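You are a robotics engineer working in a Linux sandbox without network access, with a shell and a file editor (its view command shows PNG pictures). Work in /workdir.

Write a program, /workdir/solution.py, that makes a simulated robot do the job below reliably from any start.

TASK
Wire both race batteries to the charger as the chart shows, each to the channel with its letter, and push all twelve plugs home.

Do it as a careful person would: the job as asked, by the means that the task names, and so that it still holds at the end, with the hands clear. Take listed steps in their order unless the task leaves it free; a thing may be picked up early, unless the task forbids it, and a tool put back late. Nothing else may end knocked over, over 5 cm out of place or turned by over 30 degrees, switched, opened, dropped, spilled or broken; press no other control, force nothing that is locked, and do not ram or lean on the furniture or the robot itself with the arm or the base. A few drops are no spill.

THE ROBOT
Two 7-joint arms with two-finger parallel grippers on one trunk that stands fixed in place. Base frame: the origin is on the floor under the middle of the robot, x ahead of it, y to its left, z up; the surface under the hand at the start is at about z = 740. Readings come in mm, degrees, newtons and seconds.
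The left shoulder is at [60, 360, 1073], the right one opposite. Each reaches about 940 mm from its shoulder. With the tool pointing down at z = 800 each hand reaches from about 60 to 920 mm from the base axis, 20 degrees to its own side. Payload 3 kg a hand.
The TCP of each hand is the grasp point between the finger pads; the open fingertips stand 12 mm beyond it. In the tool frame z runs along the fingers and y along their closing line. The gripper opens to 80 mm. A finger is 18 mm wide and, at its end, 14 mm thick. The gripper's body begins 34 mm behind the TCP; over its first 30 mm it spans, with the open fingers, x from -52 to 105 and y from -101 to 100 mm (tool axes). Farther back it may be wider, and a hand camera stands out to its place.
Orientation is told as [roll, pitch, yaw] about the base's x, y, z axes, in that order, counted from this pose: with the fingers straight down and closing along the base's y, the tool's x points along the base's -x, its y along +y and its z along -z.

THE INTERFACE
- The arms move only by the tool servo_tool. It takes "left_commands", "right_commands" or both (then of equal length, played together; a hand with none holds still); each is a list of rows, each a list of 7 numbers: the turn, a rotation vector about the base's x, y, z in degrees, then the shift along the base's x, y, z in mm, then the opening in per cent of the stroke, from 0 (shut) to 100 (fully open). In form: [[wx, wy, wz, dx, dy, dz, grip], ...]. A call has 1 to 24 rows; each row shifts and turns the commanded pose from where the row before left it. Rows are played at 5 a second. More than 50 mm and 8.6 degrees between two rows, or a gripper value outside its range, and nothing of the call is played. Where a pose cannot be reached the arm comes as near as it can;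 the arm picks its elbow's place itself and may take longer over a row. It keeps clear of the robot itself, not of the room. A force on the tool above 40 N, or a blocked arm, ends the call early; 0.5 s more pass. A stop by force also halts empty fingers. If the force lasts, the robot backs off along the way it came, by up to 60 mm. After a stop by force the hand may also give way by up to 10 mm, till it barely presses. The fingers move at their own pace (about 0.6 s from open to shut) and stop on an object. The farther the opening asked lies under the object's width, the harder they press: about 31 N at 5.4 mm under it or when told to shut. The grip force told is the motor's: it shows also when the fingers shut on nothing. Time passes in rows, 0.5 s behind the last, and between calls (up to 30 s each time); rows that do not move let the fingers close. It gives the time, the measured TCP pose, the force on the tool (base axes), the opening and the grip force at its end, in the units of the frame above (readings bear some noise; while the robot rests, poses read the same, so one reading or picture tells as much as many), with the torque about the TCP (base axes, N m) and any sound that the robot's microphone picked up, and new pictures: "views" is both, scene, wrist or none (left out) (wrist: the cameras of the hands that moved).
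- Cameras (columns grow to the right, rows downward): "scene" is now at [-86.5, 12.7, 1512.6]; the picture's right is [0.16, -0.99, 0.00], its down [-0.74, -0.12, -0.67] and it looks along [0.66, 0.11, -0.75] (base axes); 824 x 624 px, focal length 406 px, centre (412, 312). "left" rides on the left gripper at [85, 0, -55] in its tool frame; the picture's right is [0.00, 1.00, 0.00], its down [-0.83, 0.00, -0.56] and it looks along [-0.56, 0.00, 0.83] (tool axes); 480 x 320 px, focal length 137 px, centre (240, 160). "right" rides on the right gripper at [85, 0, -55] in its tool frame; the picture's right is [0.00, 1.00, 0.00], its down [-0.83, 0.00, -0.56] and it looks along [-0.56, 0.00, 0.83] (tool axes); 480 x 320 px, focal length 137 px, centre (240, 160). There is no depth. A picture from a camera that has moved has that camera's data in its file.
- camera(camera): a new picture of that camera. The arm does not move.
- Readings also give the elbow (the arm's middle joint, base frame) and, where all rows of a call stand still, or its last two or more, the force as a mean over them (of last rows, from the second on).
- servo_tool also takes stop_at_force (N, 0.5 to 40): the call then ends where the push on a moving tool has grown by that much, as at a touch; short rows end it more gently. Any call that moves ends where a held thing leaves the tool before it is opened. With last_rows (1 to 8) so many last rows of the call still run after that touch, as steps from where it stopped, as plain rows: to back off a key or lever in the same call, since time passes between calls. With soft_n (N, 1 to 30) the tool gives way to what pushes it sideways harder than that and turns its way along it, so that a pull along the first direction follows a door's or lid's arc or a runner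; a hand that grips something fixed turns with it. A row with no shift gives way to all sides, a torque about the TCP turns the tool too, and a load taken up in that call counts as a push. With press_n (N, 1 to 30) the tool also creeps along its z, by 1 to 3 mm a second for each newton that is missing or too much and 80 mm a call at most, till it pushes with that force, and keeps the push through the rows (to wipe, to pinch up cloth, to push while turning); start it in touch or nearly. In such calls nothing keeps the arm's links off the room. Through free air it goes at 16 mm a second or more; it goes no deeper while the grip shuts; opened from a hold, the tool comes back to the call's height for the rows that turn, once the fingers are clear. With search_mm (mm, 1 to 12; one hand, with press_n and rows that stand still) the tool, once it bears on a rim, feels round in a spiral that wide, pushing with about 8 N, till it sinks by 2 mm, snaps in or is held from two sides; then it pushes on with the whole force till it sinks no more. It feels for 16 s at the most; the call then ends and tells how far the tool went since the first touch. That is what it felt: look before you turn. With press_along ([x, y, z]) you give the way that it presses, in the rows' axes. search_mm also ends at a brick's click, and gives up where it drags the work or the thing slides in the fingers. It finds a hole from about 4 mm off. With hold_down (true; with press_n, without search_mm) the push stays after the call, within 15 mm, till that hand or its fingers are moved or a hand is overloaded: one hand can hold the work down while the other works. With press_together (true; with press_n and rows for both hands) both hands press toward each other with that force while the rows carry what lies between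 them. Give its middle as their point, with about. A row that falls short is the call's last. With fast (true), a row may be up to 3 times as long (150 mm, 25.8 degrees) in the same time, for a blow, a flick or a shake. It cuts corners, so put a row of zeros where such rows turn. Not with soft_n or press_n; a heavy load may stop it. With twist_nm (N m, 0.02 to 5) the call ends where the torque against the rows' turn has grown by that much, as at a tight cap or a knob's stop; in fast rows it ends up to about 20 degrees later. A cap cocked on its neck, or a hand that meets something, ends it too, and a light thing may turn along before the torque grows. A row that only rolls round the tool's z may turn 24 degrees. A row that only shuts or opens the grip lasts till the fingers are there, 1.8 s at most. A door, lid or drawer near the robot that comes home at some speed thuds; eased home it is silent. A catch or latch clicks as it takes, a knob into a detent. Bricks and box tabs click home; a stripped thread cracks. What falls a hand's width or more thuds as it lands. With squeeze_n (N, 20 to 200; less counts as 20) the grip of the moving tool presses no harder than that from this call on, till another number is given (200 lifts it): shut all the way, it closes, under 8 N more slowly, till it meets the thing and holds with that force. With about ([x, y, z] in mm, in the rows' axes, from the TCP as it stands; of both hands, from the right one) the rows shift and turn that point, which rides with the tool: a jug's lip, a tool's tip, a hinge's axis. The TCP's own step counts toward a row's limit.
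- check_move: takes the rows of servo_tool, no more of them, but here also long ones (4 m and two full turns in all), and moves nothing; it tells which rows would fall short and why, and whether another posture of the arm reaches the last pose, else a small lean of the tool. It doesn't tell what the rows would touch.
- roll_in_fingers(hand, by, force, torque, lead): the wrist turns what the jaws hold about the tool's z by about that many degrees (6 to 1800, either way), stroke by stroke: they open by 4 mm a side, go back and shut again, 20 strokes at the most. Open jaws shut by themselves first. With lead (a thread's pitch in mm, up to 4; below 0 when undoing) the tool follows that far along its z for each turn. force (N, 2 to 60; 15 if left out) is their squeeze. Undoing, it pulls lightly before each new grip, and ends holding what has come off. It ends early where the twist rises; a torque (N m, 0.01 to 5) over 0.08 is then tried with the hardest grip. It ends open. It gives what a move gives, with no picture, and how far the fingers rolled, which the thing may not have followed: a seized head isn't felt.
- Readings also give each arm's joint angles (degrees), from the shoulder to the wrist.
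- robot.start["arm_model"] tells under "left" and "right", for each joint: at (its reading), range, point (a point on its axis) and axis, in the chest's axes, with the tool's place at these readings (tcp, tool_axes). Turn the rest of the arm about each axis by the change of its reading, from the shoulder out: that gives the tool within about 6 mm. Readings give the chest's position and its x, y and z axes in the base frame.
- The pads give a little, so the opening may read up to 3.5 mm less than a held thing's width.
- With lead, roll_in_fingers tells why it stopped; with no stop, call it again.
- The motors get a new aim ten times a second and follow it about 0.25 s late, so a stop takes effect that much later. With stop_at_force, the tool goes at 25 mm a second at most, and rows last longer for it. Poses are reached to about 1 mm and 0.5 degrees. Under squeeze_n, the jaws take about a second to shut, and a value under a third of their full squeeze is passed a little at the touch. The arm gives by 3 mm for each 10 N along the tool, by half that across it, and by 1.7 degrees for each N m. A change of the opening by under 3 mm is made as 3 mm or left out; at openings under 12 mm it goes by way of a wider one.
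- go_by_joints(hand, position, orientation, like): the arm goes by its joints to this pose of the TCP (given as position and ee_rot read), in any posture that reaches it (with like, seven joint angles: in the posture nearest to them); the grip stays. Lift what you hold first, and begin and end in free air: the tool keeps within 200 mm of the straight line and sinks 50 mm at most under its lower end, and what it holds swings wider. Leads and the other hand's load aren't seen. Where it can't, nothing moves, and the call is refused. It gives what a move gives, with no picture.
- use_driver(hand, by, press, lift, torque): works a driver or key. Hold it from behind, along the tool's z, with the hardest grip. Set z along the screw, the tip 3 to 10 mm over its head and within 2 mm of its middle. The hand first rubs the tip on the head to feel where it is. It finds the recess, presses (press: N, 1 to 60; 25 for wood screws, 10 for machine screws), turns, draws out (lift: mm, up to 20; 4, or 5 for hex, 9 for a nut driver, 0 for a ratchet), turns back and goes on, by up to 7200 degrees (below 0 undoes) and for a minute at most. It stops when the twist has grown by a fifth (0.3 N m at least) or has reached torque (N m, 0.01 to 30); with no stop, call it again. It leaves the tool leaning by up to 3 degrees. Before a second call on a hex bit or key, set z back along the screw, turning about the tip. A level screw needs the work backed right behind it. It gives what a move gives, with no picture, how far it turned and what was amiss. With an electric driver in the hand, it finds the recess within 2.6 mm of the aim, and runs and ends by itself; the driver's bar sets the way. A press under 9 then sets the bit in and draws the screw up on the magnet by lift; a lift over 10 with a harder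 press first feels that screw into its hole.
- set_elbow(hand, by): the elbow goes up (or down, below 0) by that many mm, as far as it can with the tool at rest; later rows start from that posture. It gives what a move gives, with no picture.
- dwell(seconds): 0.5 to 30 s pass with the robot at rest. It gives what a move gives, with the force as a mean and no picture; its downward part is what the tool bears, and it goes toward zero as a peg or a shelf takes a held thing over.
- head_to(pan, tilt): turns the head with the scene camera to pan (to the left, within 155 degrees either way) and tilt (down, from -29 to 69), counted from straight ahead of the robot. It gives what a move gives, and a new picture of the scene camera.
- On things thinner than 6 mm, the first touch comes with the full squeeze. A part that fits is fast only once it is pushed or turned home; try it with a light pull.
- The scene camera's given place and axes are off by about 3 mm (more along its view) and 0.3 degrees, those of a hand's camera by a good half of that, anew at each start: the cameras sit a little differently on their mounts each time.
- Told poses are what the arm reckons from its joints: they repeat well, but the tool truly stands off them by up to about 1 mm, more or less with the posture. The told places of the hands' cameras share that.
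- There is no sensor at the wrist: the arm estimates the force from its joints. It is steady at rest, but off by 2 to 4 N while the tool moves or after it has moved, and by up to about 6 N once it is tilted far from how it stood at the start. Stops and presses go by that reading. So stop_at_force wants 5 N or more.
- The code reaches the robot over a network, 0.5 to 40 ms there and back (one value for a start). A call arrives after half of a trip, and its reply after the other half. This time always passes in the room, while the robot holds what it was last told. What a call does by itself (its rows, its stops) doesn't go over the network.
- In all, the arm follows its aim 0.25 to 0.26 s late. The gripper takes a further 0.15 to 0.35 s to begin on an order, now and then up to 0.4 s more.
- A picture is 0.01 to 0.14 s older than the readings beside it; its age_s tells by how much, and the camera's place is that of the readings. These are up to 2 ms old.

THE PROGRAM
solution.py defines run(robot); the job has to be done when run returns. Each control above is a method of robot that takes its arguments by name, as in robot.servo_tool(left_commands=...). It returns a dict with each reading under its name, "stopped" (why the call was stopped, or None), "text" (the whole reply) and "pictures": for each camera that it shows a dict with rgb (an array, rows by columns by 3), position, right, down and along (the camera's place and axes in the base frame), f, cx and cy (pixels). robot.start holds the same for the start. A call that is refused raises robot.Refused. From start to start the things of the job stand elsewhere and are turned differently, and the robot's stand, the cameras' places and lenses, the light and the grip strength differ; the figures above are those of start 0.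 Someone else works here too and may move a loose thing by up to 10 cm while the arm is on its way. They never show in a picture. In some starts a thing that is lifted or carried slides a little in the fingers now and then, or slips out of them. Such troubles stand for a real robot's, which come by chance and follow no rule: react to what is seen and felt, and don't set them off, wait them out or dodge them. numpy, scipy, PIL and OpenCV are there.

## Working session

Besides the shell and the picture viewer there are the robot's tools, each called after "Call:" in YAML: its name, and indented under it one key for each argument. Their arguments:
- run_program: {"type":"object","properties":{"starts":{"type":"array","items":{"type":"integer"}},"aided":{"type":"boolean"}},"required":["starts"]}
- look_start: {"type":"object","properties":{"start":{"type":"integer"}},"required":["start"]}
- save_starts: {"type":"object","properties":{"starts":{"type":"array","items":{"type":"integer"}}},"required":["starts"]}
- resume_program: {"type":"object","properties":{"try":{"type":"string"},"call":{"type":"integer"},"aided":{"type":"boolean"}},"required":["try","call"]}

Start 0 reads:
clock: 0.0
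left_position: [523.8, 341.2, 1020.6]
left_ee_rot: [0.0, 0.0, 0.0]
left_wrist_force: [0.0, 0.0, 0.0]
left_torque: [0.0, 0.0, 0.0]
left_finger_gap: 79.9
left_gripper_force: 0.0
left_joint angles: [1.2, -10.6, 1.1, 138.6, 0.3, 52.0, 2.1]
left_elbow: [83.0, 357.9, 1399.1]
right_position: [559.1, -139.5, 1033.1]
right_ee_rot: [0.0, 0.1, 0.1]
right_wrist_force: [0.0, 0.0, 0.0]
right_torque: [0.0, 0.0, 0.0]
right_finger_gap: 79.9
right_gripper_force: 0.0
right_joint angles: [19.4, 1.9, 4.5, 122.0, -0.2, 56.2, 23.9]
right_elbow: [145.1, -323.0, 1386.2]
chest position: [-0.1, 0.1, 1073.1]
chest axes: [[1.0, 0.0, 0.0], [0.0, 1.0, 0.0], [0.0, 0.0, 1.0]]
head pan, tilt: [9.3, 48.2]
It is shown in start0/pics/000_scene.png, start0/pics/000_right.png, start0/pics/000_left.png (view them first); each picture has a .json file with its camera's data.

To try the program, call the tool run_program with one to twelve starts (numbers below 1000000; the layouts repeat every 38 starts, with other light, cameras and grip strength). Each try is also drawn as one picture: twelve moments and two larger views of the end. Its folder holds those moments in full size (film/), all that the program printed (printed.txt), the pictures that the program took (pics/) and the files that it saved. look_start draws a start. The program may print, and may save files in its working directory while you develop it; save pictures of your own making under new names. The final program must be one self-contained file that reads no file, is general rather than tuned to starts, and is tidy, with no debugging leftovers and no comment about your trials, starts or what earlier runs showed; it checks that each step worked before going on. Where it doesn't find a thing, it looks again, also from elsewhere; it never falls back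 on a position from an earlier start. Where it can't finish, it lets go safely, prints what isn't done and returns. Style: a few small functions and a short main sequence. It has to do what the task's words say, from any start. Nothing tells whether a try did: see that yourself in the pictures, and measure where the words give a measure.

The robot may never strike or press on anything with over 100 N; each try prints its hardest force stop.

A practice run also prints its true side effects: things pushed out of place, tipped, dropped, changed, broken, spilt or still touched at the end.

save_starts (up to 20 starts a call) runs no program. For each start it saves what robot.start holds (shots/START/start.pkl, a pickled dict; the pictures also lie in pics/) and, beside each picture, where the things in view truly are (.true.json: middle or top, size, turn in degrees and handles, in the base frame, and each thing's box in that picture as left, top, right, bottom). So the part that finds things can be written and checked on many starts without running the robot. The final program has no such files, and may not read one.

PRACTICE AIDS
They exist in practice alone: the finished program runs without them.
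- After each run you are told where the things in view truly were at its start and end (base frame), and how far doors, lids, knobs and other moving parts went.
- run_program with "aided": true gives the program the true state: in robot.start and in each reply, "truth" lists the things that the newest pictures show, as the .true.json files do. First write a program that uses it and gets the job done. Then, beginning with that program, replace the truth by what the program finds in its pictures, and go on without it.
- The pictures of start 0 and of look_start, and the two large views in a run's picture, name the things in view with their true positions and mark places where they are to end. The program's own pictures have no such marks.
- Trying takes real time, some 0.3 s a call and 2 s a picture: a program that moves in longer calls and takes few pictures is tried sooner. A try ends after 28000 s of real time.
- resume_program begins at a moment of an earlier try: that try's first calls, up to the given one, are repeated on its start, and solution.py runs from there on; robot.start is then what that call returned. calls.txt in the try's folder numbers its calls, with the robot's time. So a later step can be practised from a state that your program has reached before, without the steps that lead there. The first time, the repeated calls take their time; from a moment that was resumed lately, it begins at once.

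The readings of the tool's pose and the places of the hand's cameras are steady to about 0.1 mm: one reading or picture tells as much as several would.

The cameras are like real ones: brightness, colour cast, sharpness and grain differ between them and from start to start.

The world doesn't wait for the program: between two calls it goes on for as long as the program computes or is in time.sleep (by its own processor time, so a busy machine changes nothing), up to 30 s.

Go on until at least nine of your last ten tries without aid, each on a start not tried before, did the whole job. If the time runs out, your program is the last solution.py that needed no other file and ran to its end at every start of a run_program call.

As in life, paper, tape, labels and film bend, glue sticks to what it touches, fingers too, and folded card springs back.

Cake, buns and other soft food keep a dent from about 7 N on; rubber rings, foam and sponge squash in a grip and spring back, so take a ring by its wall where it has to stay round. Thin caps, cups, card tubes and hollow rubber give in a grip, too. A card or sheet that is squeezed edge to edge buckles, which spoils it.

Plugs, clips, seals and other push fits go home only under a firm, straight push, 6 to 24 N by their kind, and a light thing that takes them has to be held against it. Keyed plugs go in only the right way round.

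```bash
cd /workdir; ls -laR . | head -50; cat start0/pics/*.json; nproc; python3 -V
```

```text
.:
total 16
drwxr-xr-x  4 agent agent 4096 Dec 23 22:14 .
drwxr-xr-x 22 root  root  4096 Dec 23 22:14 ..
drwxr-xr-x  2 agent agent 4096 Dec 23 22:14 pics
drwxr-xr-x  3 agent agent 4096 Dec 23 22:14 start0

./pics:
total 8
drwxr-xr-x 2 agent agent 4096 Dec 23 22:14 .
drwxr-xr-x 4 agent agent 4096 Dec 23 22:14 ..

./start0:
total 12
drwxr-xr-x 3 agent agent 4096 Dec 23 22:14 .
drwxr-xr-x 4 agent agent 4096 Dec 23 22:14 ..
drwxr-xr-x 2 agent agent 4096 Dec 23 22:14 pics

./start0/pics:
total 1236
drwxr-xr-x 2 agent agent   4096 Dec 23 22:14 .
drwxr-xr-x 3 agent agent   4096 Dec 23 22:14 ..
-rw-r--r-- 1 agent agent    192 Jan  1  1970 000_left.json
-rw-r--r-- 1 agent agent 236121 Jan  1  1970 000_left.png
-rw-r--r-- 1 agent agent    194 Jan  1  1970 000_right.json
-rw-r--r-- 1 agent agent 241680 Jan  1  1970 000_right.png
-rw-r--r-- 1 agent agent    190 Jan  1  1970 000_scene.json
-rw-r--r-- 1 agent agent 758707 Jan  1  1970 000_scene.png
{"position": [438.9, 340.8, 1075.6], "right": [-0.0001, 1.0, 0.0006], "down": [0.8278, -0.0002, 0.561], "along": [0.561, 0.0005, -0.8278], "f": 136.6, "cx": 240.0, "cy": 160.0, "age_s": 0.092}{"position": [474.5, -139.5, 1088.5], "right": [-0.0011, 1.0, 0.0002], "down": [0.8282, 0.0008, 0.5604], "along": [0.5604, 0.0008, -0.8282], "f": 136.6, "cx": 240.0, "cy": 160.0, "age_s": 0.088}{"position": [-86.5, 12.7, 1512.6], "right": [0.1622, -0.9868, 0.0], "down": [-0.736, -0.121, -0.666], "along": [0.6572, 0.108, -0.7459], "f": 406.5, "cx": 412.0, "cy": 312.0, "age_s": 0.09}2
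Python 3.13.15
```

View /workdir/start0/pics/000_scene.png

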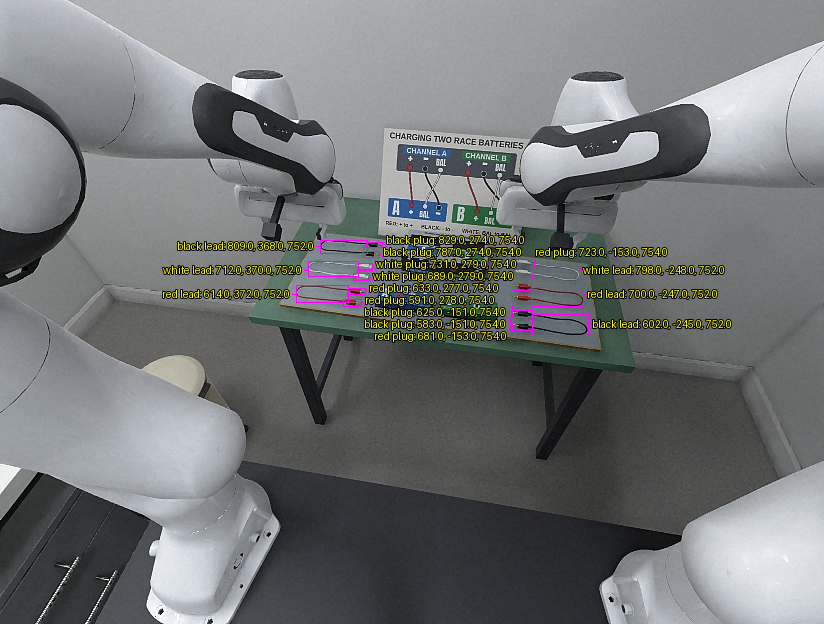

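View /workdir/start0/pics/000_right.png

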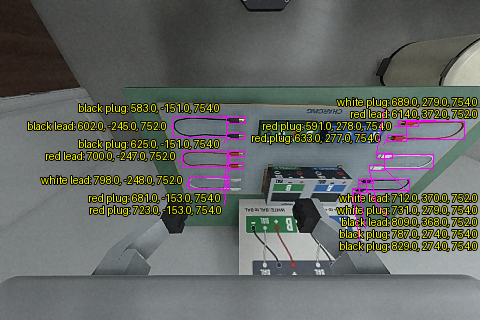

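View /workdir/start0/pics/000_left.png

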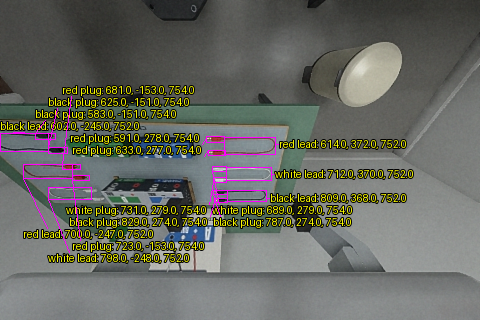

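Call:
save_starts:
  starts: [0,1,2,3,4,5,6,7,8,9,10,11,12,13,14,15,16,17,18,19]

```text
shots/0: start.pkl, pics/000_scene.true.json, pics/000_right.true.json, pics/000_left.true.json
shots/1: start.pkl, pics/000_scene.true.json, pics/000_right.true.json, pics/000_left.true.json
shots/2: start.pkl, pics/000_scene.true.json, pics/000_right.true.json, pics/000_left.true.json
shots/3: start.pkl, pics/000_scene.true.json, pics/000_right.true.json, pics/000_left.true.json
shots/4: start.pkl, pics/000_scene.true.json, pics/000_right.true.json, pics/000_left.true.json
shots/5: start.pkl, pics/000_scene.true.json, pics/000_right.true.json, pics/000_left.true.json
shots/6: start.pkl, pics/000_scene.true.json, pics/000_right.true.json, pics/000_left.true.json
shots/7: start.pkl, pics/000_scene.true.json, pics/000_right.true.json, pics/000_left.true.json
shots/8: start.pkl, pics/000_scene.true.json, pics/000_right.true.json, pics/000_left.true.json
shots/9: start.pkl, pics/000_scene.true.json, pics/000_right.true.json, pics/000_left.true.json
shots/10: start.pkl, pics/000_scene.true.json, pics/000_right.true.json, pics/000_left.true.json
shots/11: start.pkl, pics/000_scene.true.json, pics/000_right.true.json, pics/000_left.true.json
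shots/12: start.pkl, pics/000_scene.true.json, pics/000_right.true.json, pics/000_left.true.json
shots/13: start.pkl, pics/000_scene.true.json, pics/000_right.true.json, pics/000_left.true.json
shots/14: start.pkl, pics/000_scene.true.json, pics/000_right.true.json, pics/000_left.true.json
shots/15: start.pkl, pics/000_scene.true.json, pics/000_right.true.json, pics/000_left.true.json
shots/16: start.pkl, pics/000_scene.true.json, pics/000_right.true.json, pics/000_left.true.json
shots/17: start.pkl, pics/000_scene.true.json, pics/000_right.true.json, pics/000_left.true.json
shots/18: start.pkl, pics/000_scene.true.json, pics/000_right.true.json, pics/000_left.true.json
shots/19: start.pkl, pics/000_scene.true.json, pics/000_right.true.json, pics/000_left.true.json
```

Call:
look_start:
  start: 1

```text
clock: 0.0
left_position: [484.5, 219.2, 1066.1]
left_ee_rot: [0.0, 0.0, 0.0]
left_wrist_force: [0.0, 0.0, 0.0]
left_torque: [0.0, 0.0, 0.0]
left_finger_gap: 80.0
left_gripper_force: 0.2
left_joint angles: [10.4, -17.0, 7.5, 137.7, 2.5, 59.2, 16.3]
left_elbow: [44.1, 352.0, 1398.9]
right_position: [524.3, -269.8, 1025.7]
right_ee_rot: [0.0, 0.0, 0.0]
right_wrist_force: [0.0, 0.0, 0.0]
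right_torque: [0.0, 0.0, 0.0]
right_finger_gap: 80.0
right_gripper_force: 0.1
right_joint angles: [5.8, -9.6, 5.1, 136.6, 1.1, 53.0, 10.2]
right_elbow: [86.8, -350.1, 1398.2]
chest position: [0.2, 0.0, 1073.0]
chest axes: [[1.0, 0.0, 0.0], [0.0, 1.0, 0.0], [0.0, 0.0, 1.0]]
head pan, tilt: [-1.1, 43.7]
pictures: runs/002_start1/pics/000_scene.png, runs/002_start1/pics/000_right.png, runs/002_start1/pics/000_left.png
```

```bash
cd /workdir; ls -R shots/0; cat shots/0/pics/000_scene.true.json; python3 -c "
import pickle
s=pickle.load(open('shots/0/start.pkl','rb'))
for k,v in s.items():
    if k=='pictures':
        for c,p in v.items(): print(c,{a:(b if a!='rgb' else b.shape) for a,b in p.items()})
    else: print(k,':',v)
"
```

```text
shots/0:
pics
start.pkl

shots/0/pics:
000_left.json
000_left.png
000_left.true.json
000_right.json
000_right.png
000_right.true.json
000_scene.json
000_scene.png
000_scene.true.json
{"time_s": 0.0, "things": [{"name": "red lead", "centre": [614.0, 372.0, 752.0], "corners": [[626.0, 429.0, 751.0], [598.0, 429.0, 751.0], [591.0, 301.0, 754.0], [633.0, 300.0, 754.0]], "top_z": 754.0, "box": [296, 285, 348, 302]}, {"name": "red plug", "centre": [591.0, 278.0, 754.0], "size": [12.0, 11.0, 47.0], "yaw": 179.0, "tilt": 90, "foot_top_z": [749.0, 760.0], "box": [343, 299, 361, 306]}, {"name": "red plug", "centre": [633.0, 277.0, 754.0], "size": [12.0, 11.0, 47.0], "yaw": 179.0, "tilt": 90, "foot_top_z": [749.0, 760.0], "box": [348, 288, 365, 294]}, {"name": "white lead", "centre": [712.0, 370.0, 752.0], "corners": [[728.0, 425.0, 751.0], [700.0, 431.0, 751.0], [689.0, 299.0, 754.0], [731.0, 298.0, 754.0]], "top_z": 754.0, "box": [308, 261, 358, 276]}, {"name": "white plug", "centre": [689.0, 279.0, 754.0], "size": [12.0, 11.0, 41.0], "yaw": 179.0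, "tilt": 90, "foot_top_z": [749.0, 760.0], "box": [353, 273, 369, 280]}, {"name": "white plug", "centre": [731.0, 279.0, 754.0], "size": [12.0, 11.0, 41.0], "yaw": 179.0, "tilt": 90, "foot_top_z": [749.0, 760.0], "box": [358, 263, 372, 270]}, {"name": "black lead", "centre": [809.0, 368.0, 752.0], "corners": [[826.0, 424.0, 751.0], [791.0, 422.0, 751.0], [787.0, 297.0, 754.0], [829.0, 296.0, 754.0]], "top_z": 754.0, "box": [320, 240, 367, 253]}, {"name": "black plug", "centre": [787.0, 274.0, 754.0], "size": [12.0, 11.0, 47.0], "yaw": 179.0, "tilt": 90, "foot_top_z": [749.0, 760.0], "box": [363, 251, 379, 257]}, {"name": "black plug", "centre": [829.0, 274.0, 754.0], "size": [12.0, 11.0, 47.0], "yaw": 179.0, "tilt": 90, "foot_top_z": [749.0, 760.0], "box": [366, 242, 382, 247]}, {"name": "black lead", "centre": [602.0, -245.0, 752.0], "corners": [[624.0, -174.0, 754.0], [582.0, -173.0, 754.0], [589.0, -302.0, 751.0], [616.0, -301.0, 751.0]], "top_z": 754.0, "box": [532, 314, 588, 335]}, {"name": "black plug", "centre": [583.0, -151.0, 754.0], "size": [12.0, 11.0, 47.0], "yaw": -1.0, "tilt": 90, "foot_top_z": [749.0, 760.0], "box": [512, 323, 532, 330]}, {"name": "black plug", "centre": [625.0, -151.0, 754.0], "size": [12.0, 11.0, 47.0], "yaw": -1.0, "tilt": 90, "foot_top_z": [749.0, 760.0], "box": [512, 310, 532, 317]}, {"name": "red lead", "centre": [700.0, -247.0, 752.0], "corners": [[722.0, -176.0, 754.0], [680.0, -175.0, 754.0], [685.0, -301.0, 751.0], [719.0, -301.0, 751.0]], "top_z": 754.0, "box": [531, 287, 583, 306]}, {"name": "red plug", "centre": [681.0, -153.0, 754.0], "size": [12.0, 11.0, 47.0], "yaw": -1.0, "tilt": 90, "foot_top_z": [749.0, 760.0], "box": [513, 295, 531, 301]}, {"name": "red plug", "centre": [723.0, -153.0, 754.0], "size": [12.0, 11.0, 47.0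], "yaw": -1.0, "tilt": 90, "foot_top_z": [749.0, 760.0], "box": [513, 283, 531, 290]}, {"name": "white lead", "centre": [798.0, -248.0, 752.0], "corners": [[778.0, -177.0, 754.0], [780.0, -300.0, 751.0], [812.0, -305.0, 751.0], [820.0, -178.0, 754.0]], "top_z": 754.0, "box": [531, 263, 579, 281]}]}stopped : None
text : clock: 0.0
left_position: [523.8, 341.2, 1020.6]
left_ee_rot: [0.0, 0.0, 0.0]
left_wrist_force: [0.0, 0.0, 0.0]
left_torque: [0.0, 0.0, 0.0]
left_finger_gap: 79.9
left_gripper_force: 0.0
left_joint angles: [1.2, -10.6, 1.1, 138.6, 0.3, 52.0, 2.1]
left_elbow: [83.0, 357.9, 1399.1]
right_position: [559.1, -139.5, 1033.1]
right_ee_rot: [0.0, 0.1, 0.1]
right_wrist_force: [0.0, 0.0, 0.0]
right_torque: [0.0, 0.0, 0.0]
right_finger_gap: 79.9
right_gripper_force: 0.0
right_joint angles: [19.4, 1.9, 4.5, 122.0, -0.2, 56.2, 23.9]
right_elbow: [145.1, -323.0, 1386.2]
chest position: [-0.1, 0.1, 1073.1]
chest axes: [[1.0, 0.0, 0.0], [0.0, 1.0, 0.0], [0.0, 0.0, 1.0]]
head pan, tilt: [9.3, 48.2]
clock : 0.0
left_position : [523.8, 341.2, 1020.6]
left_ee_rot : [0.0, 0.0, 0.0]
left_wrist_force : [0.0, 0.0, 0.0]
left_torque : [0.0, 0.0, 0.0]
left_finger_gap : 79.9
left_gripper_force : 0.0
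left_joint angles : [1.2, -10.6, 1.1, 138.6, 0.3, 52.0, 2.1]
left_elbow : [83.0, 357.9, 1399.1]
right_position : [559.1, -139.5, 1033.1]
right_ee_rot : [0.0, 0.1, 0.1]
right_wrist_force : [0.0, 0.0, 0.0]
right_torque : [0.0, 0.0, 0.0]
right_finger_gap : 79.9
right_gripper_force : 0.0
right_joint angles : [19.4, 1.9, 4.5, 122.0, -0.2, 56.2, 23.9]
right_elbow : [145.1, -323.0, 1386.2]
chest position : [-0.1, 0.1, 1073.1]
chest axes : [[1.0, 0.0, 0.0], [0.0, 1.0, 0.0], [0.0, 0.0, 1.0]]
head pan, tilt : [9.3, 48.2]
scene {'position': array([ -86.5,   12.7, 1512.6]), 'right': array([ 0.1622, -0.9868,  0.    ]), 'down': array([-0.736, -0.121, -0.666]), 'along': array([ 0.6572,  0.108 , -0.7459]), 'f': 406.5, 'cx': 412.0, 'cy': 312.0, 'age_s': 0.09, 'rgb': (624, 824, 3)}
right {'position': array([ 474.5, -139.5, 1088.5]), 'right': array([-1.1e-03,  1.0e+00,  2.0e-04]), 'down': array([8.282e-01, 8.000e-04, 5.604e-01]), 'along': array([ 5.604e-01,  8.000e-04, -8.282e-01]), 'f': 136.6, 'cx': 240.0, 'cy': 160.0, 'age_s': 0.088, 'rgb': (320, 480, 3)}
left {'position': array([ 438.9,  340.8, 1075.6]), 'right': array([-1.e-04,  1.e+00,  6.e-04]), 'down': array([ 8.278e-01, -2.000e-04,  5.610e-01]), 'along': array([ 5.610e-01,  5.000e-04, -8.278e-01]), 'f': 136.6, 'cx': 240.0, 'cy': 160.0, 'age_s': 0.092, 'rgb': (320, 480, 3)}
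arm_model : {'left': {'at': [1.2, -10.63, 1.1, 138.6, 0.25, 52.02, 2.14], 'range': [[-164.0, 164.0], [-99.0, 99.0], [-164.0, 164.0], [6.0, 174.0], [-164.0, 164.0], [-33.0, 179.0], [-209.0, 119.0]], 'point': [[60.0, 360.0, 0.0], [60.0, 360.0, 0.0], [1.7, 361.2, 310.6], [82.8, 357.9, 325.8], [436.0, 344.5, 154.6], [436.0, 344.5, 154.6], [523.9, 341.2, 47.6]], 'axis': [[0.0, 0.0, -1.0], [0.021, 0.9998, 0.0], [0.1844, -0.0039, -0.9828], [0.0398, 0.9992, 0.0035], [-0.7878, 0.0292, 0.6153], [0.0371, 0.9993, 0.0001], [-0.0001, -0.0001, 1.0]], 'slides': [False, False, False, False, False, False, False], 'tcp': [523.9, 341.2, -52.4], 'tool_axes': [[-1.0, -0.0001, -0.0001], [-0.0001, 1.0, 0.0001], [0.0001, 0.0001, -1.0]]}, 'right': {'at': [19.37, 1.93, 4.49, 121.99, -0.18, 56.15, 23.88], 'range': [[-164.0, 164.0], [-99.0, 99.0], [-164.0, 164.0], [6.0, 174.0], [-164.0, 164.0], [-33.0, 179.0], [-209.0, 119.0]], 'point': [[60.0, -360.0, 0.0], [60.0, -360.0, 0.0], [70.0, -356.5, 315.8], [145.4, -323.1, 313.1], [478.8, -175.2, 167.3], [478.8, -175.2, 167.3], [559.1, -139.5, 60.2]], 'axis': [[0.0, 0.0, 1.0], [-0.3317, 0.9434, 0.0], [0.0317, 0.0111, 0.9994], [-0.4045, 0.9145, 0.0026], [0.7584, 0.3371, -0.5578], [-0.4062, 0.9138, 0.0], [-0.0009, -0.0004, -1.0]], 'slides': [False, False, False, False, False, False, False], 'tcp': [559.0, -139.6, -39.8], 'tool_axes': [[-1.0, -0.0015, 0.0009], [-0.0015, 1.0, -0.0004], [-0.0009, -0.0004, -1.0]]}}
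```

View /workdir/shots/0/pics/000_scene.png

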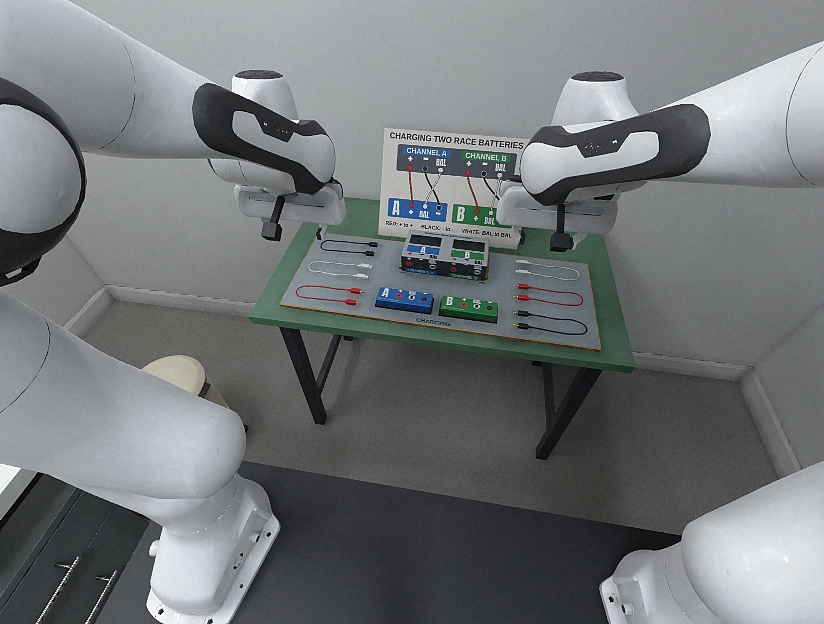

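View /workdir/runs/002_start1/pics/000_scene.png

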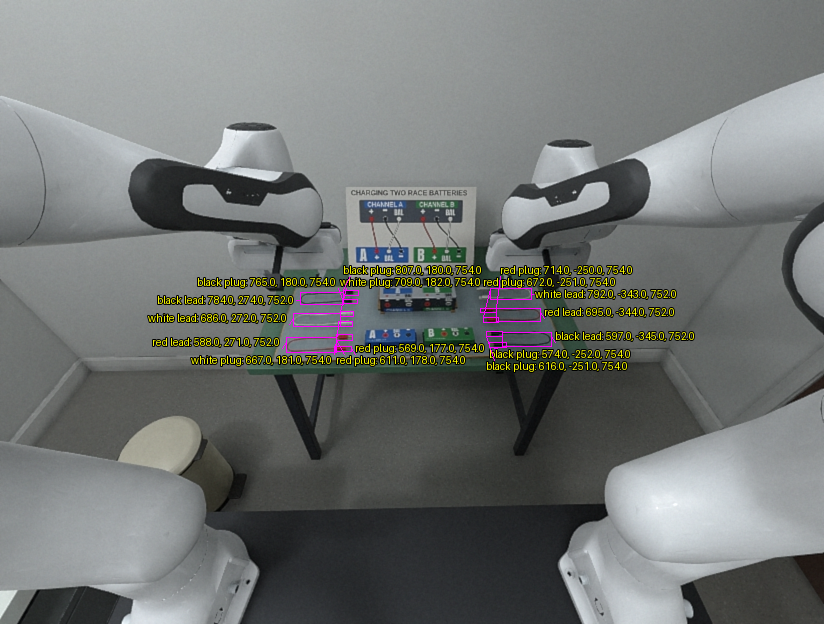

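```bash
cd /workdir; mkdir -p v; python3 -c "
from PIL import Image
im=Image.open('shots/0/pics/000_scene.png').crop((270,115,620,365)).resize((1400,1000),Image.LANCZOS); im.save('v/a.png')
import pickle,numpy as np
W=Image.new('RGB',(5*400,4*300))
for i in range(20):
    s=pickle.load(open(f'shots/{i}/start.pkl','rb'));p=s['pictures']['scene']
    import json
    t=json.load(open(f'shots/{i}/pics/000_scene.true.json'))['things']
    b=np.array([x['box'] for x in t]); cx=(b[:,0].min()+b[:,2].max())/2; cy=(b[:,1].min()+b[:,3].max())/2-40
    W.paste(Image.fromarray(p['rgb']).crop((int(cx-200),int(cy-150),int(cx-200)+400,int(cy-150)+300)),((i%5)*400,(i//5)*300))
    print(i,p['f'],p['position'],s['head pan, tilt'],s['pictures']['left']['f'],s['pictures']['right']['f'],s['left_position'],s['right_position'])
W.save('v/b.png')
"
```

```text
0 406.5 [ -86.5   12.7 1512.6] [9.3, 48.2] 136.6 136.6 [523.8, 341.2, 1020.6] [559.1, -139.5, 1033.1]
1 360.0 [ -81.7   -1.7 1518.9] [-1.1, 43.7] 136.6 136.6 [484.5, 219.2, 1066.1] [524.3, -269.8, 1025.7]
2 332.9 [ -83.1   -7.4 1517. ] [-5.2, 45.0] 136.6 136.6 [505.0, 207.5, 1075.4] [632.1, -264.4, 1074.5]
3 342.5 [ -81.3   -3.9 1519.7] [-2.7, 43.1] 136.6 136.6 [496.1, 200.5, 1081.5] [533.2, -241.9, 1045.2]
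4 385.7 [ -80.8    6.1 1520.9] [4.2, 42.3] 136.6 136.6 [567.0, 361.7, 1033.8] [538.0, -192.0, 1011.6]
5 317.1 [-8.1100e+01  8.0000e-01  1.5199e+03] [0.6, 43.0] 136.6 136.6 [549.0, 224.5, 1092.9] [528.6, -222.8, 1108.9]
6 314.2 [ -83.1   -1.8 1516.4] [-1.3, 45.5] 136.6 136.6 [496.1, 275.6, 1028.6] [523.4, -200.2, 1096.7]
7 412.8 [ -87.3   10.9 1510.8] [8.1, 49.5] 136.6 136.6 [479.1, 348.8, 1022.1] [650.3, -214.2, 1032.9]
8 322.8 [ -83.3   -7.3 1516.5] [-5.1, 45.4] 136.6 136.6 [483.7, 208.8, 1021.7] [501.8, -166.3, 1011.9]
9 377.3 [ -81.4    4.2 1519.6] [2.9, 43.2] 136.6 136.6 [455.7, 265.6, 1036.5] [506.3, -112.7, 1014.1]
10 401.2 [ -80.9    3.3 1520.4] [2.2, 42.7] 136.6 136.6 [530.3, 369.1, 1017.7] [629.2, -124.4, 1067.8]
11 383.9 [ -81.3   -4.2 1519.7] [-2.9, 43.2] 136.6 136.6 [590.6, 250.5, 1110.2] [586.3, -222.7, 1070.3]
12 375.6 [ -81.4    2.3 1519.3] [1.6, 43.4] 136.6 136.6 [575.0, 242.2, 1065.3] [584.4, -203.6, 1065.5]
13 419.2 [ -80.2   -2.1 1521.8] [-1.5, 41.7] 136.6 136.6 [602.7, 335.9, 1010.0] [564.1, -256.9, 1034.9]Traceback (most recent call last):
  File "<string>", line 10, in <module>
    b=np.array([x['box'] for x in t]); cx=(b[:,0].min()+b[:,2].max())/2; cy=(b[:,1].min()+b[:,3].max())/2-40
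                ~^^^^^^^
KeyError: 'box'
```

View /workdir/v/a.png

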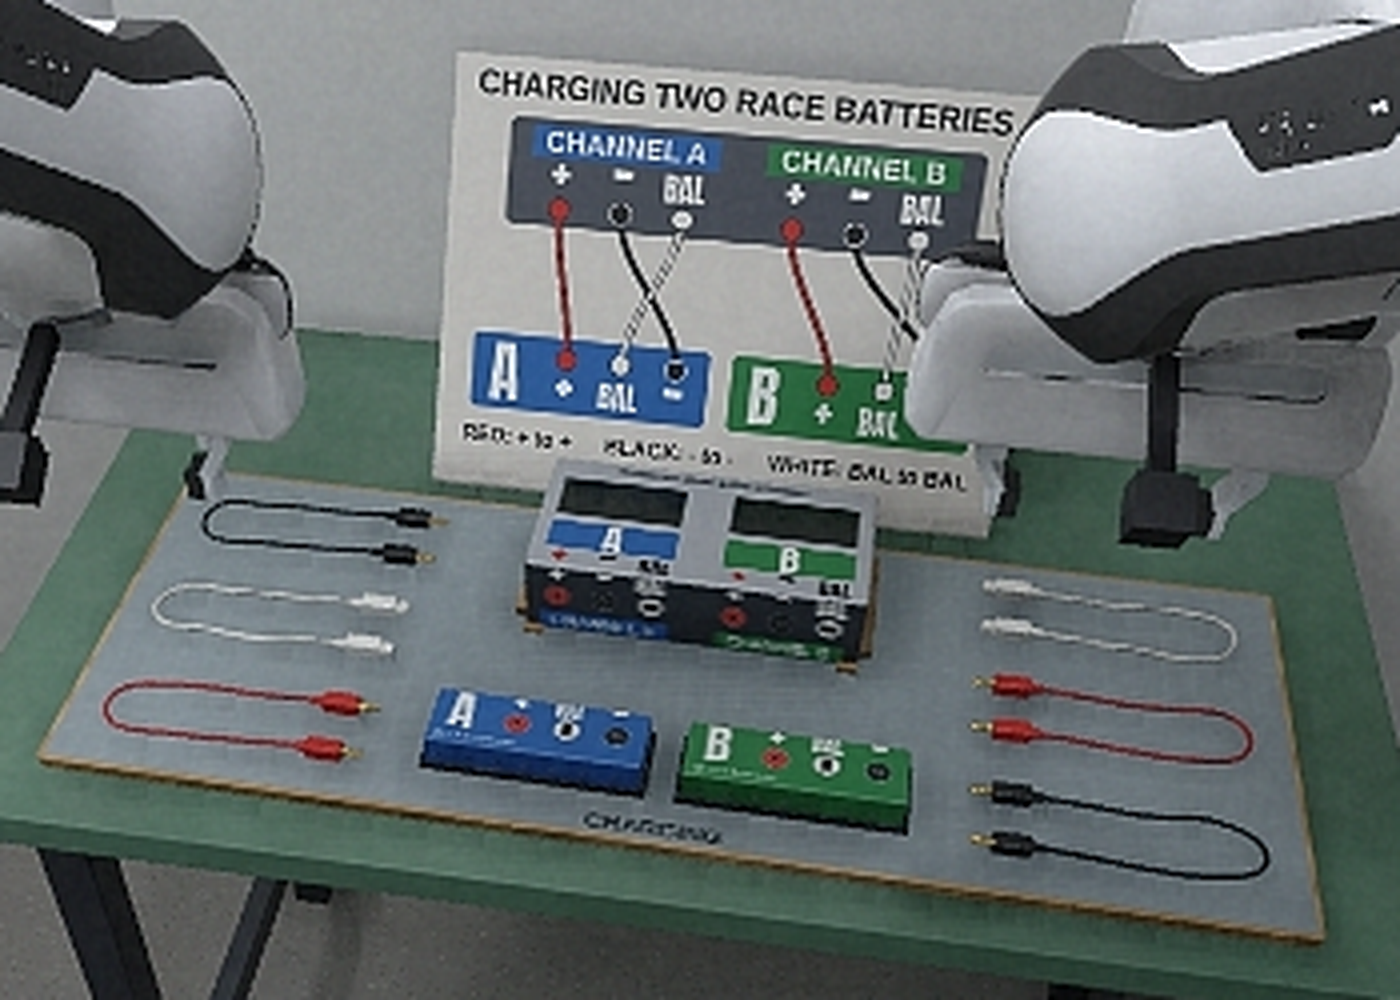

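View /workdir/v/b.png

```text
The path /workdir/v/b.png does not exist. Please provide a valid path.
```

Call:
save_starts:
  starts: [20,21,22,23,24,25,26,27,28,29,30,31,32,33,34,35,36,37]

```text
shots/20: start.pkl, pics/000_scene.true.json, pics/000_right.true.json, pics/000_left.true.json
shots/21: start.pkl, pics/000_scene.true.json, pics/000_right.true.json, pics/000_left.true.json
shots/22: start.pkl, pics/000_scene.true.json, pics/000_right.true.json, pics/000_left.true.json
shots/23: start.pkl, pics/000_scene.true.json, pics/000_right.true.json, pics/000_left.true.json
shots/24: start.pkl, pics/000_scene.true.json, pics/000_right.true.json, pics/000_left.true.json
shots/25: start.pkl, pics/000_scene.true.json, pics/000_right.true.json, pics/000_left.true.json
shots/26: start.pkl, pics/000_scene.true.json, pics/000_right.true.json, pics/000_left.true.json
shots/27: start.pkl, pics/000_scene.true.json, pics/000_right.true.json, pics/000_left.true.json
shots/28: start.pkl, pics/000_scene.true.json, pics/000_right.true.json, pics/000_left.true.json
shots/29: start.pkl, pics/000_scene.true.json, pics/000_right.true.json, pics/000_left.true.json
shots/30: start.pkl, pics/000_scene.true.json, pics/000_right.true.json, pics/000_left.true.json
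shots/31: start.pkl, pics/000_scene.true.json, pics/000_right.true.json, pics/000_left.true.json
shots/32: start.pkl, pics/000_scene.true.json, pics/000_right.true.json, pics/000_left.true.json
shots/33: start.pkl, pics/000_scene.true.json, pics/000_right.true.json, pics/000_left.true.json
shots/34: start.pkl, pics/000_scene.true.json, pics/000_right.true.json, pics/000_left.true.json
shots/35: start.pkl, pics/000_scene.true.json, pics/000_right.true.json, pics/000_left.true.json
shots/36: start.pkl, pics/000_scene.true.json, pics/000_right.true.json, pics/000_left.true.json
shots/37: start.pkl, pics/000_scene.true.json, pics/000_right.true.json, pics/000_left.true.json
```

```bash
cd /workdir; python3 -c "
from PIL import Image
import pickle,numpy as np,json
for k in range(2):
  W=Image.new('RGB',(5*400,4*300))
  for j in range(20):
    i=k*20+j
    if i>37: break
    s=pickle.load(open(f'shots/{i}/start.pkl','rb'));p=s['pictures']['scene']
    t=json.load(open(f'shots/{i}/pics/000_scene.true.json'))['things']
    b=np.array([x['box'] for x in t if 'box' in x]); cx=(b[:,0].min()+b[:,2].max())/2; cy=(b[:,1].min()+b[:,3].max())/2-40
    W.paste(Image.fromarray(p['rgb']).crop((int(cx-200),int(cy-150),int(cx-200)+400,int(cy-150)+300)),((j%5)*400,(j//5)*300))
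    T={}
    for c in ['scene','left','right']:
        for x in json.load(open(f'shots/{i}/pics/000_{c}.true.json'))['things']: T[(x['name'],tuple(x.get('centre',[0])))]=x
    print(i,p['f'],[(n.replace(' plug',''),int(c[0]),int(c[1]),int(c[2]),int(x['yaw'])) for (n,c),x in T.items() if 'plug' in n], set(n for n,c in T if 'plug' not in n and 'lead' not in n))
  W.save(f'v/b{k}.png')
"
```

```text
0 406.5 [('red', 591, 278, 754, 179), ('red', 633, 277, 754, 179), ('white', 689, 279, 754, 179), ('white', 731, 279, 754, 179), ('black', 787, 274, 754, 179), ('black', 829, 274, 754, 179), ('black', 583, -151, 754, -1), ('black', 625, -151, 754, -1), ('red', 681, -153, 754, -1), ('red', 723, -153, 754, -1)] set()
1 360.0 [('red', 569, 177, 754, -179), ('red', 611, 178, 754, -179), ('white', 667, 181, 754, -179), ('white', 709, 182, 754, -179), ('black', 765, 180, 754, -179), ('black', 807, 180, 754, -179), ('black', 574, -252, 754, 1), ('black', 616, -251, 754, 1), ('red', 672, -251, 754, 1), ('red', 714, -250, 754, 1)] set()
2 332.9 [('red', 568, 163, 754, 180), ('red', 610, 163, 754, 180), ('white', 666, 166, 754, 180), ('white', 708, 166, 754, 180), ('black', 764, 163, 754, 180), ('black', 806, 163, 754, 180), ('black', 567, -266, 754, 0), ('black', 609, -266, 754, 0), ('red', 665, -266, 754, 0), ('red', 707, -266, 754, 0)] set()
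3 342.5 [('red', 593, 193, 754, -180), ('red', 635, 193, 754, -180), ('white', 691, 196, 754, -180), ('white', 733, 196, 754, -180), ('black', 789, 193, 754, -180), ('black', 831, 193, 754, -180), ('black', 594, -236, 754, 0), ('black', 636, -236, 754, 0), ('red', 692, -236, 754, 0), ('red', 734, -236, 754, 0)] set()
4 385.7 [('red', 630, 244, 754, -179), ('red', 672, 245, 754, -179), ('white', 728, 249, 754, -179), ('white', 770, 250, 754, -179), ('black', 826, 248, 754, -179), ('black', 868, 249, 754, -179), ('black', 638, -185, 754, 1), ('black', 680, -184, 754, 1), ('red', 736, -183, 754, 1), ('red', 778, -182, 754, 1)] set()
5 317.1 [('red', 629, 191, 754, -180), ('red', 671, 191, 754, 180), ('white', 727, 194, 754, -180), ('white', 769, 194, 754, 180), ('black', 825, 190, 754, -180), ('black', 867, 190, 754, 180), ('black', 629, -238, 754, 0), ('black', 671, -239, 754, 0), ('red', 727, -239, 754, 0), ('red', 769, -239, 754, 0)] set()
6 314.2 [('red', 571, 261, 754, -179), ('red', 613, 262, 754, -179), ('white', 669, 266, 754, -179), ('white', 711, 267, 754, -179), ('black', 767, 265, 754, -179), ('black', 809, 265, 754, -179), ('black', 578, -168, 754, 1), ('black', 620, -167, 754, 1), ('red', 676, -166, 754, 1), ('red', 718, -165, 754, 1)] set()
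7 412.8 [('red', 578, 279, 754, 180), ('red', 620, 279, 754, 180), ('white', 676, 282, 754, 180), ('white', 718, 282, 754, 180), ('black', 774, 279, 754, 180), ('black', 816, 279, 754, 180), ('black', 577, -150, 754, 0), ('black', 619, -150, 754, 0), ('red', 675, -150, 754, 0), ('red', 717, -150, 754, 0)] set()
8 322.8 [('red', 574, 200, 754, 179), ('red', 616, 200, 754, 179), ('white', 672, 202, 754, 179), ('white', 714, 202, 754, 179), ('black', 770, 198, 754, 179), ('black', 812, 198, 754, 179), ('black', 569, -229, 754, -1), ('black', 612, -229, 754, -1), ('red', 667, -230, 754, -1), ('red', 709, -230, 754, -1)] set()
9 377.3 [('red', 580, 268, 754, 180), ('red', 622, 268, 754, 180), ('white', 678, 271, 754, 180), ('white', 720, 271, 754, 180), ('black', 776, 268, 754, 180), ('black', 818, 268, 754, 180), ('black', 579, -161, 754, 0), ('black', 621, -161, 754, 0), ('red', 677, -161, 754, 0), ('red', 719, -161, 754, 0)] set()
10 401.2 [('red', 581, 272, 754, -179), ('red', 623, 273, 754, -179), ('white', 679, 276, 754, -179), ('white', 721, 277, 754, -179), ('black', 777, 275, 754, -179), ('black', 819, 275, 754, -179), ('black', 587, -157, 754, 1), ('black', 629, -156, 754, 1), ('red', 685, -156, 754, 1), ('red', 727, -155, 754, 1)] set()
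11 383.9 [('red', 574, 160, 754, -178), ('red', 616, 161, 754, -179), ('white', 672, 166, 754, -178), ('white', 714, 167, 754, -179), ('black', 770, 165, 754, -178), ('black', 812, 167, 754, -179), ('black', 586, -269, 754, 1), ('black', 628, -267, 754, 2), ('red', 684, -266, 754, 1), ('red', 726, -265, 754, 2)] set()
12 375.6 [('red', 584, 244, 754, 179), ('red', 626, 243, 754, 179), ('white', 683, 246, 754, 179), ('white', 724, 245, 754, 179), ('black', 780, 241, 754, 179), ('black', 822, 240, 754, 179), ('black', 577, -185, 754, -1), ('black', 619, -186, 754, -1), ('red', 675, -186, 754, -1), ('red', 717, -187, 754, -1)] set()
13 419.2 [('red', 639, 212, 754, 179), ('red', 681, 212, 754, 179), ('white', 737, 214, 754, 179), ('white', 779, 214, 754, 179), ('black', 835, 210, 754, 179), ('black', 877, 209, 754, 179), ('black', 634, -217, 754, -1), ('black', 676, -217, 754, -1), ('red', 732, -218, 754, -1), ('red', 774, -218, 754, -1)] set()
14 311.2 [('red', 569, 342, 754, -179), ('red', 611, 343, 754, -179), ('white', 667, 347, 754, -179), ('white', 709, 348, 754, -179), ('black', 765, 345, 754, -179), ('black', 807, 346, 754, -179), ('black', 576, -87, 754, 1), ('black', 618, -86, 754, 1), ('red', 674, -85, 754, 1), ('red', 716, -84, 754, 1)] set()
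15 328.3 [('red', 576, 203, 754, -179), ('red', 618, 204, 754, -179), ('white', 674, 208, 754, -179), ('white', 716, 209, 754, -179), ('black', 772, 208, 754, -179), ('black', 814, 209, 754, -179), ('black', 587, -226, 754, 1), ('black', 629, -225, 754, 1), ('red', 685, -224, 754, 1), ('red', 727, -223, 754, 1)] set()
16 405.5 [('red', 576, 263, 754, -179), ('red', 618, 264, 754, -179), ('white', 674, 268, 754, -179), ('white', 716, 268, 754, -179), ('black', 772, 266, 754, -179), ('black', 814, 266, 754, -179), ('black', 581, -166, 754, 1), ('black', 623, -165, 754, 1), ('red', 679, -164, 754, 1), ('red', 721, -164, 754, 1)] set()
17 363.4 [('red', 595, 325, 754, -180), ('red', 637, 325, 754, 180), ('white', 693, 328, 754, -180), ('white', 735, 328, 754, 180), ('black', 791, 325, 754, -180), ('black', 833, 325, 754, 180), ('black', 595, -105, 754, 0), ('black', 637, -105, 754, 0), ('red', 693, -105, 754, 0), ('red', 735, -105, 754, 0)] set()
18 427.5 [('red', 643, 268, 754, -180), ('red', 685, 268, 754, -180), ('white', 741, 271, 754, -180), ('white', 783, 271, 754, -180), ('black', 839, 268, 754, -180), ('black', 881, 268, 754, -180), ('black', 643, -161, 754, 0), ('black', 685, -161, 754, 0), ('red', 741, -161, 754, 0), ('red', 783, -161, 754, 0)] set()
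19 317.1 [('red', 576, 188, 754, 180), ('red', 618, 188, 754, 180), ('white', 674, 191, 754, 180), ('white', 716, 190, 754, 180), ('black', 772, 187, 754, 180), ('black', 814, 187, 754, 180), ('black', 574, -241, 754, 0), ('black', 616, -241, 754, 0), ('red', 672, -241, 754, 0), ('red', 714, -242, 754, 0)] set()
20 338.3 [('red', 628, 196, 754, -179), ('red', 670, 196, 754, -179), ('white', 726, 200, 754, -179), ('white', 768, 200, 754, -179), ('black', 824, 198, 754, -179), ('black', 866, 198, 754, -179), ('black', 633, -233, 754, 1), ('black', 675, -233, 754, 1), ('red', 731, -232, 754, 1), ('red', 773, -232, 754, 1)] set()
21 382.5 [('red', 580, 301, 754, -179), ('red', 622, 301, 754, -179), ('white', 678, 305, 754, -179), ('white', 720, 305, 754, -179), ('black', 776, 303, 754, -179), ('black', 818, 303, 754, -179), ('black', 585, -128, 754, 1), ('black', 627, -128, 754, 1), ('red', 683, -127, 754, 1), ('red', 725, -127, 754, 1)] set()
22 328.7 [('red', 581, 200, 754, -180), ('red', 623, 200, 754, -180), ('white', 679, 203, 754, -180), ('white', 721, 203, 754, -180), ('black', 777, 201, 754, -180), ('black', 819, 201, 754, -180), ('black', 583, -229, 754, 0), ('black', 625, -229, 754, 0), ('red', 681, -229, 754, 0), ('red', 723, -229, 754, 0)] set()
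23 412.0 [('red', 638, 217, 754, 179), ('red', 680, 216, 754, 179), ('white', 736, 219, 754, 179), ('white', 778, 218, 754, 179), ('black', 834, 215, 754, 179), ('black', 876, 214, 754, 179), ('black', 634, -212, 754, -1), ('black', 676, -213, 754, -1), ('red', 732, -213, 754, -1), ('red', 774, -214, 754, -1)] set()
24 413.4 [('red', 641, 251, 754, 179), ('red', 683, 251, 754, 179), ('white', 739, 253, 754, 179), ('white', 781, 252, 754, 179), ('black', 837, 248, 754, 179), ('black', 879, 247, 754, 179), ('black', 634, -178, 754, -1), ('black', 676, -178, 754, -1), ('red', 731, -179, 754, -1), ('red', 774, -180, 754, -1)] set()
25 345.7 [('red', 634, 177, 754, 179), ('red', 676, 176, 754, 179), ('white', 732, 178, 754, 179), ('white', 774, 178, 754, 179), ('black', 830, 174, 754, 179), ('black', 872, 173, 754, 179), ('black', 627, -252, 754, -1), ('black', 669, -253, 754, -1), ('red', 725, -254, 754, -1), ('red', 767, -254, 754, -1)] set()
26 354.4 [('red', 628, 236, 754, -180), ('red', 670, 236, 754, -180), ('white', 726, 239, 754, -180), ('white', 768, 239, 754, -180), ('black', 824, 236, 754, -180), ('black', 866, 236, 754, -180), ('black', 629, -193, 754, 0), ('black', 671, -193, 754, 0), ('red', 727, -193, 754, 0), ('red', 769, -193, 754, 0)] set()
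27 423.1 [('red', 574, 195, 754, -179), ('red', 616, 195, 754, -179), ('white', 672, 199, 754, -179), ('white', 714, 200, 754, -179), ('black', 770, 197, 754, -179), ('black', 812, 198, 754, -179), ('black', 580, -234, 754, 1), ('black', 622, -234, 754, 1), ('red', 678, -233, 754, 1), ('red', 720, -232, 754, 1)] set()
28 334.2 [('red', 593, 153, 754, 179), ('red', 635, 153, 754, 179), ('white', 691, 155, 754, 179), ('white', 733, 155, 754, 179), ('black', 789, 151, 754, 179), ('black', 831, 150, 754, 179), ('black', 587, -276, 754, -1), ('black', 629, -276, 754, -1), ('red', 685, -277, 754, -1), ('red', 727, -277, 754, -1)] set()
29 318.7 [('red', 593, 109, 754, 180), ('red', 635, 109, 754, 180), ('white', 691, 112, 754, 180), ('white', 733, 112, 754, 180), ('black', 789, 109, 754, 180), ('black', 831, 109, 754, 180), ('black', 592, -320, 754, 0), ('black', 634, -320, 754, 0), ('red', 690, -320, 754, 0), ('red', 732, -320, 754, 0)] set()
30 403.5 [('red', 636, 183, 754, 180), ('red', 678, 183, 754, 179), ('white', 734, 186, 754, 180), ('white', 776, 185, 754, 179), ('black', 832, 182, 754, 180), ('black', 874, 181, 754, 179), ('black', 632, -246, 754, -1), ('black', 674, -246, 754, 0), ('red', 730, -246, 754, -1), ('red', 772, -247, 754, 0)] set()
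31 362.6 [('red', 624, 159, 754, -180), ('red', 666, 160, 754, -180), ('white', 722, 163, 754, -180), ('white', 764, 163, 754, -180), ('black', 820, 161, 754, -180), ('black', 862, 161, 754, -180), ('black', 627, -270, 754, 0), ('black', 669, -269, 754, 0), ('red', 725, -269, 754, 0), ('red', 767, -269, 754, 0)] set()
32 368.0 [('red', 621, 281, 754, -179), ('red', 663, 281, 754, -179), ('white', 719, 285, 754, -179), ('white', 761, 286, 754, -179), ('black', 817, 284, 754, -179), ('black', 859, 285, 754, -179), ('black', 629, -148, 754, 1), ('black', 671, -148, 754, 1), ('red', 727, -146, 754, 1), ('red', 769, -146, 754, 1)] set()
33 365.5 [('red', 574, 85, 754, 180), ('red', 616, 85, 754, 180), ('white', 672, 87, 754, 180), ('white', 714, 87, 754, 180), ('black', 770, 84, 754, 180), ('black', 812, 84, 754, 180), ('black', 572, -344, 754, 0), ('black', 614, -344, 754, 0), ('red', 670, -345, 754, 0), ('red', 712, -345, 754, 0)] set()
34 370.7 [('red', 585, 163, 754, 179), ('red', 627, 162, 754, 179), ('white', 683, 164, 754, 179), ('white', 725, 163, 754, 179), ('black', 781, 158, 754, 179), ('black', 823, 157, 754, 179), ('black', 575, -266, 754, -1), ('black', 617, -267, 754, -1), ('red', 673, -268, 754, -1), ('red', 715, -269, 754, -1)] set()
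35 329.0 [('red', 587, 95, 754, 179), ('red', 629, 95, 754, 179), ('white', 685, 97, 754, 179), ('white', 727, 97, 754, 179), ('black', 783, 93, 754, 179), ('black', 825, 93, 754, 179), ('black', 583, -334, 754, -1), ('black', 625, -334, 754, -1), ('red', 681, -335, 754, -1), ('red', 723, -335, 754, -1)] set()
36 399.4 [('red', 577, 176, 754, -179), ('red', 619, 176, 754, -179), ('white', 675, 180, 754, -179), ('white', 717, 180, 754, -179), ('black', 773, 178, 754, -179), ('black', 815, 178, 754, -179), ('black', 581, -253, 754, 1), ('black', 623, -253, 754, 1), ('red', 679, -252, 754, 1), ('red', 721, -252, 754, 1)] set()
37 326.7 [('red', 638, 224, 754, -180), ('red', 680, 224, 754, -180), ('white', 736, 227, 754, -180), ('white', 778, 228, 754, -180), ('black', 834, 225, 754, -180), ('black', 876, 225, 754, -180), ('black', 641, -205, 754, 0), ('black', 683, -205, 754, 0), ('red', 739, -205, 754, 0), ('red', 781, -204, 754, 0)] set()
```

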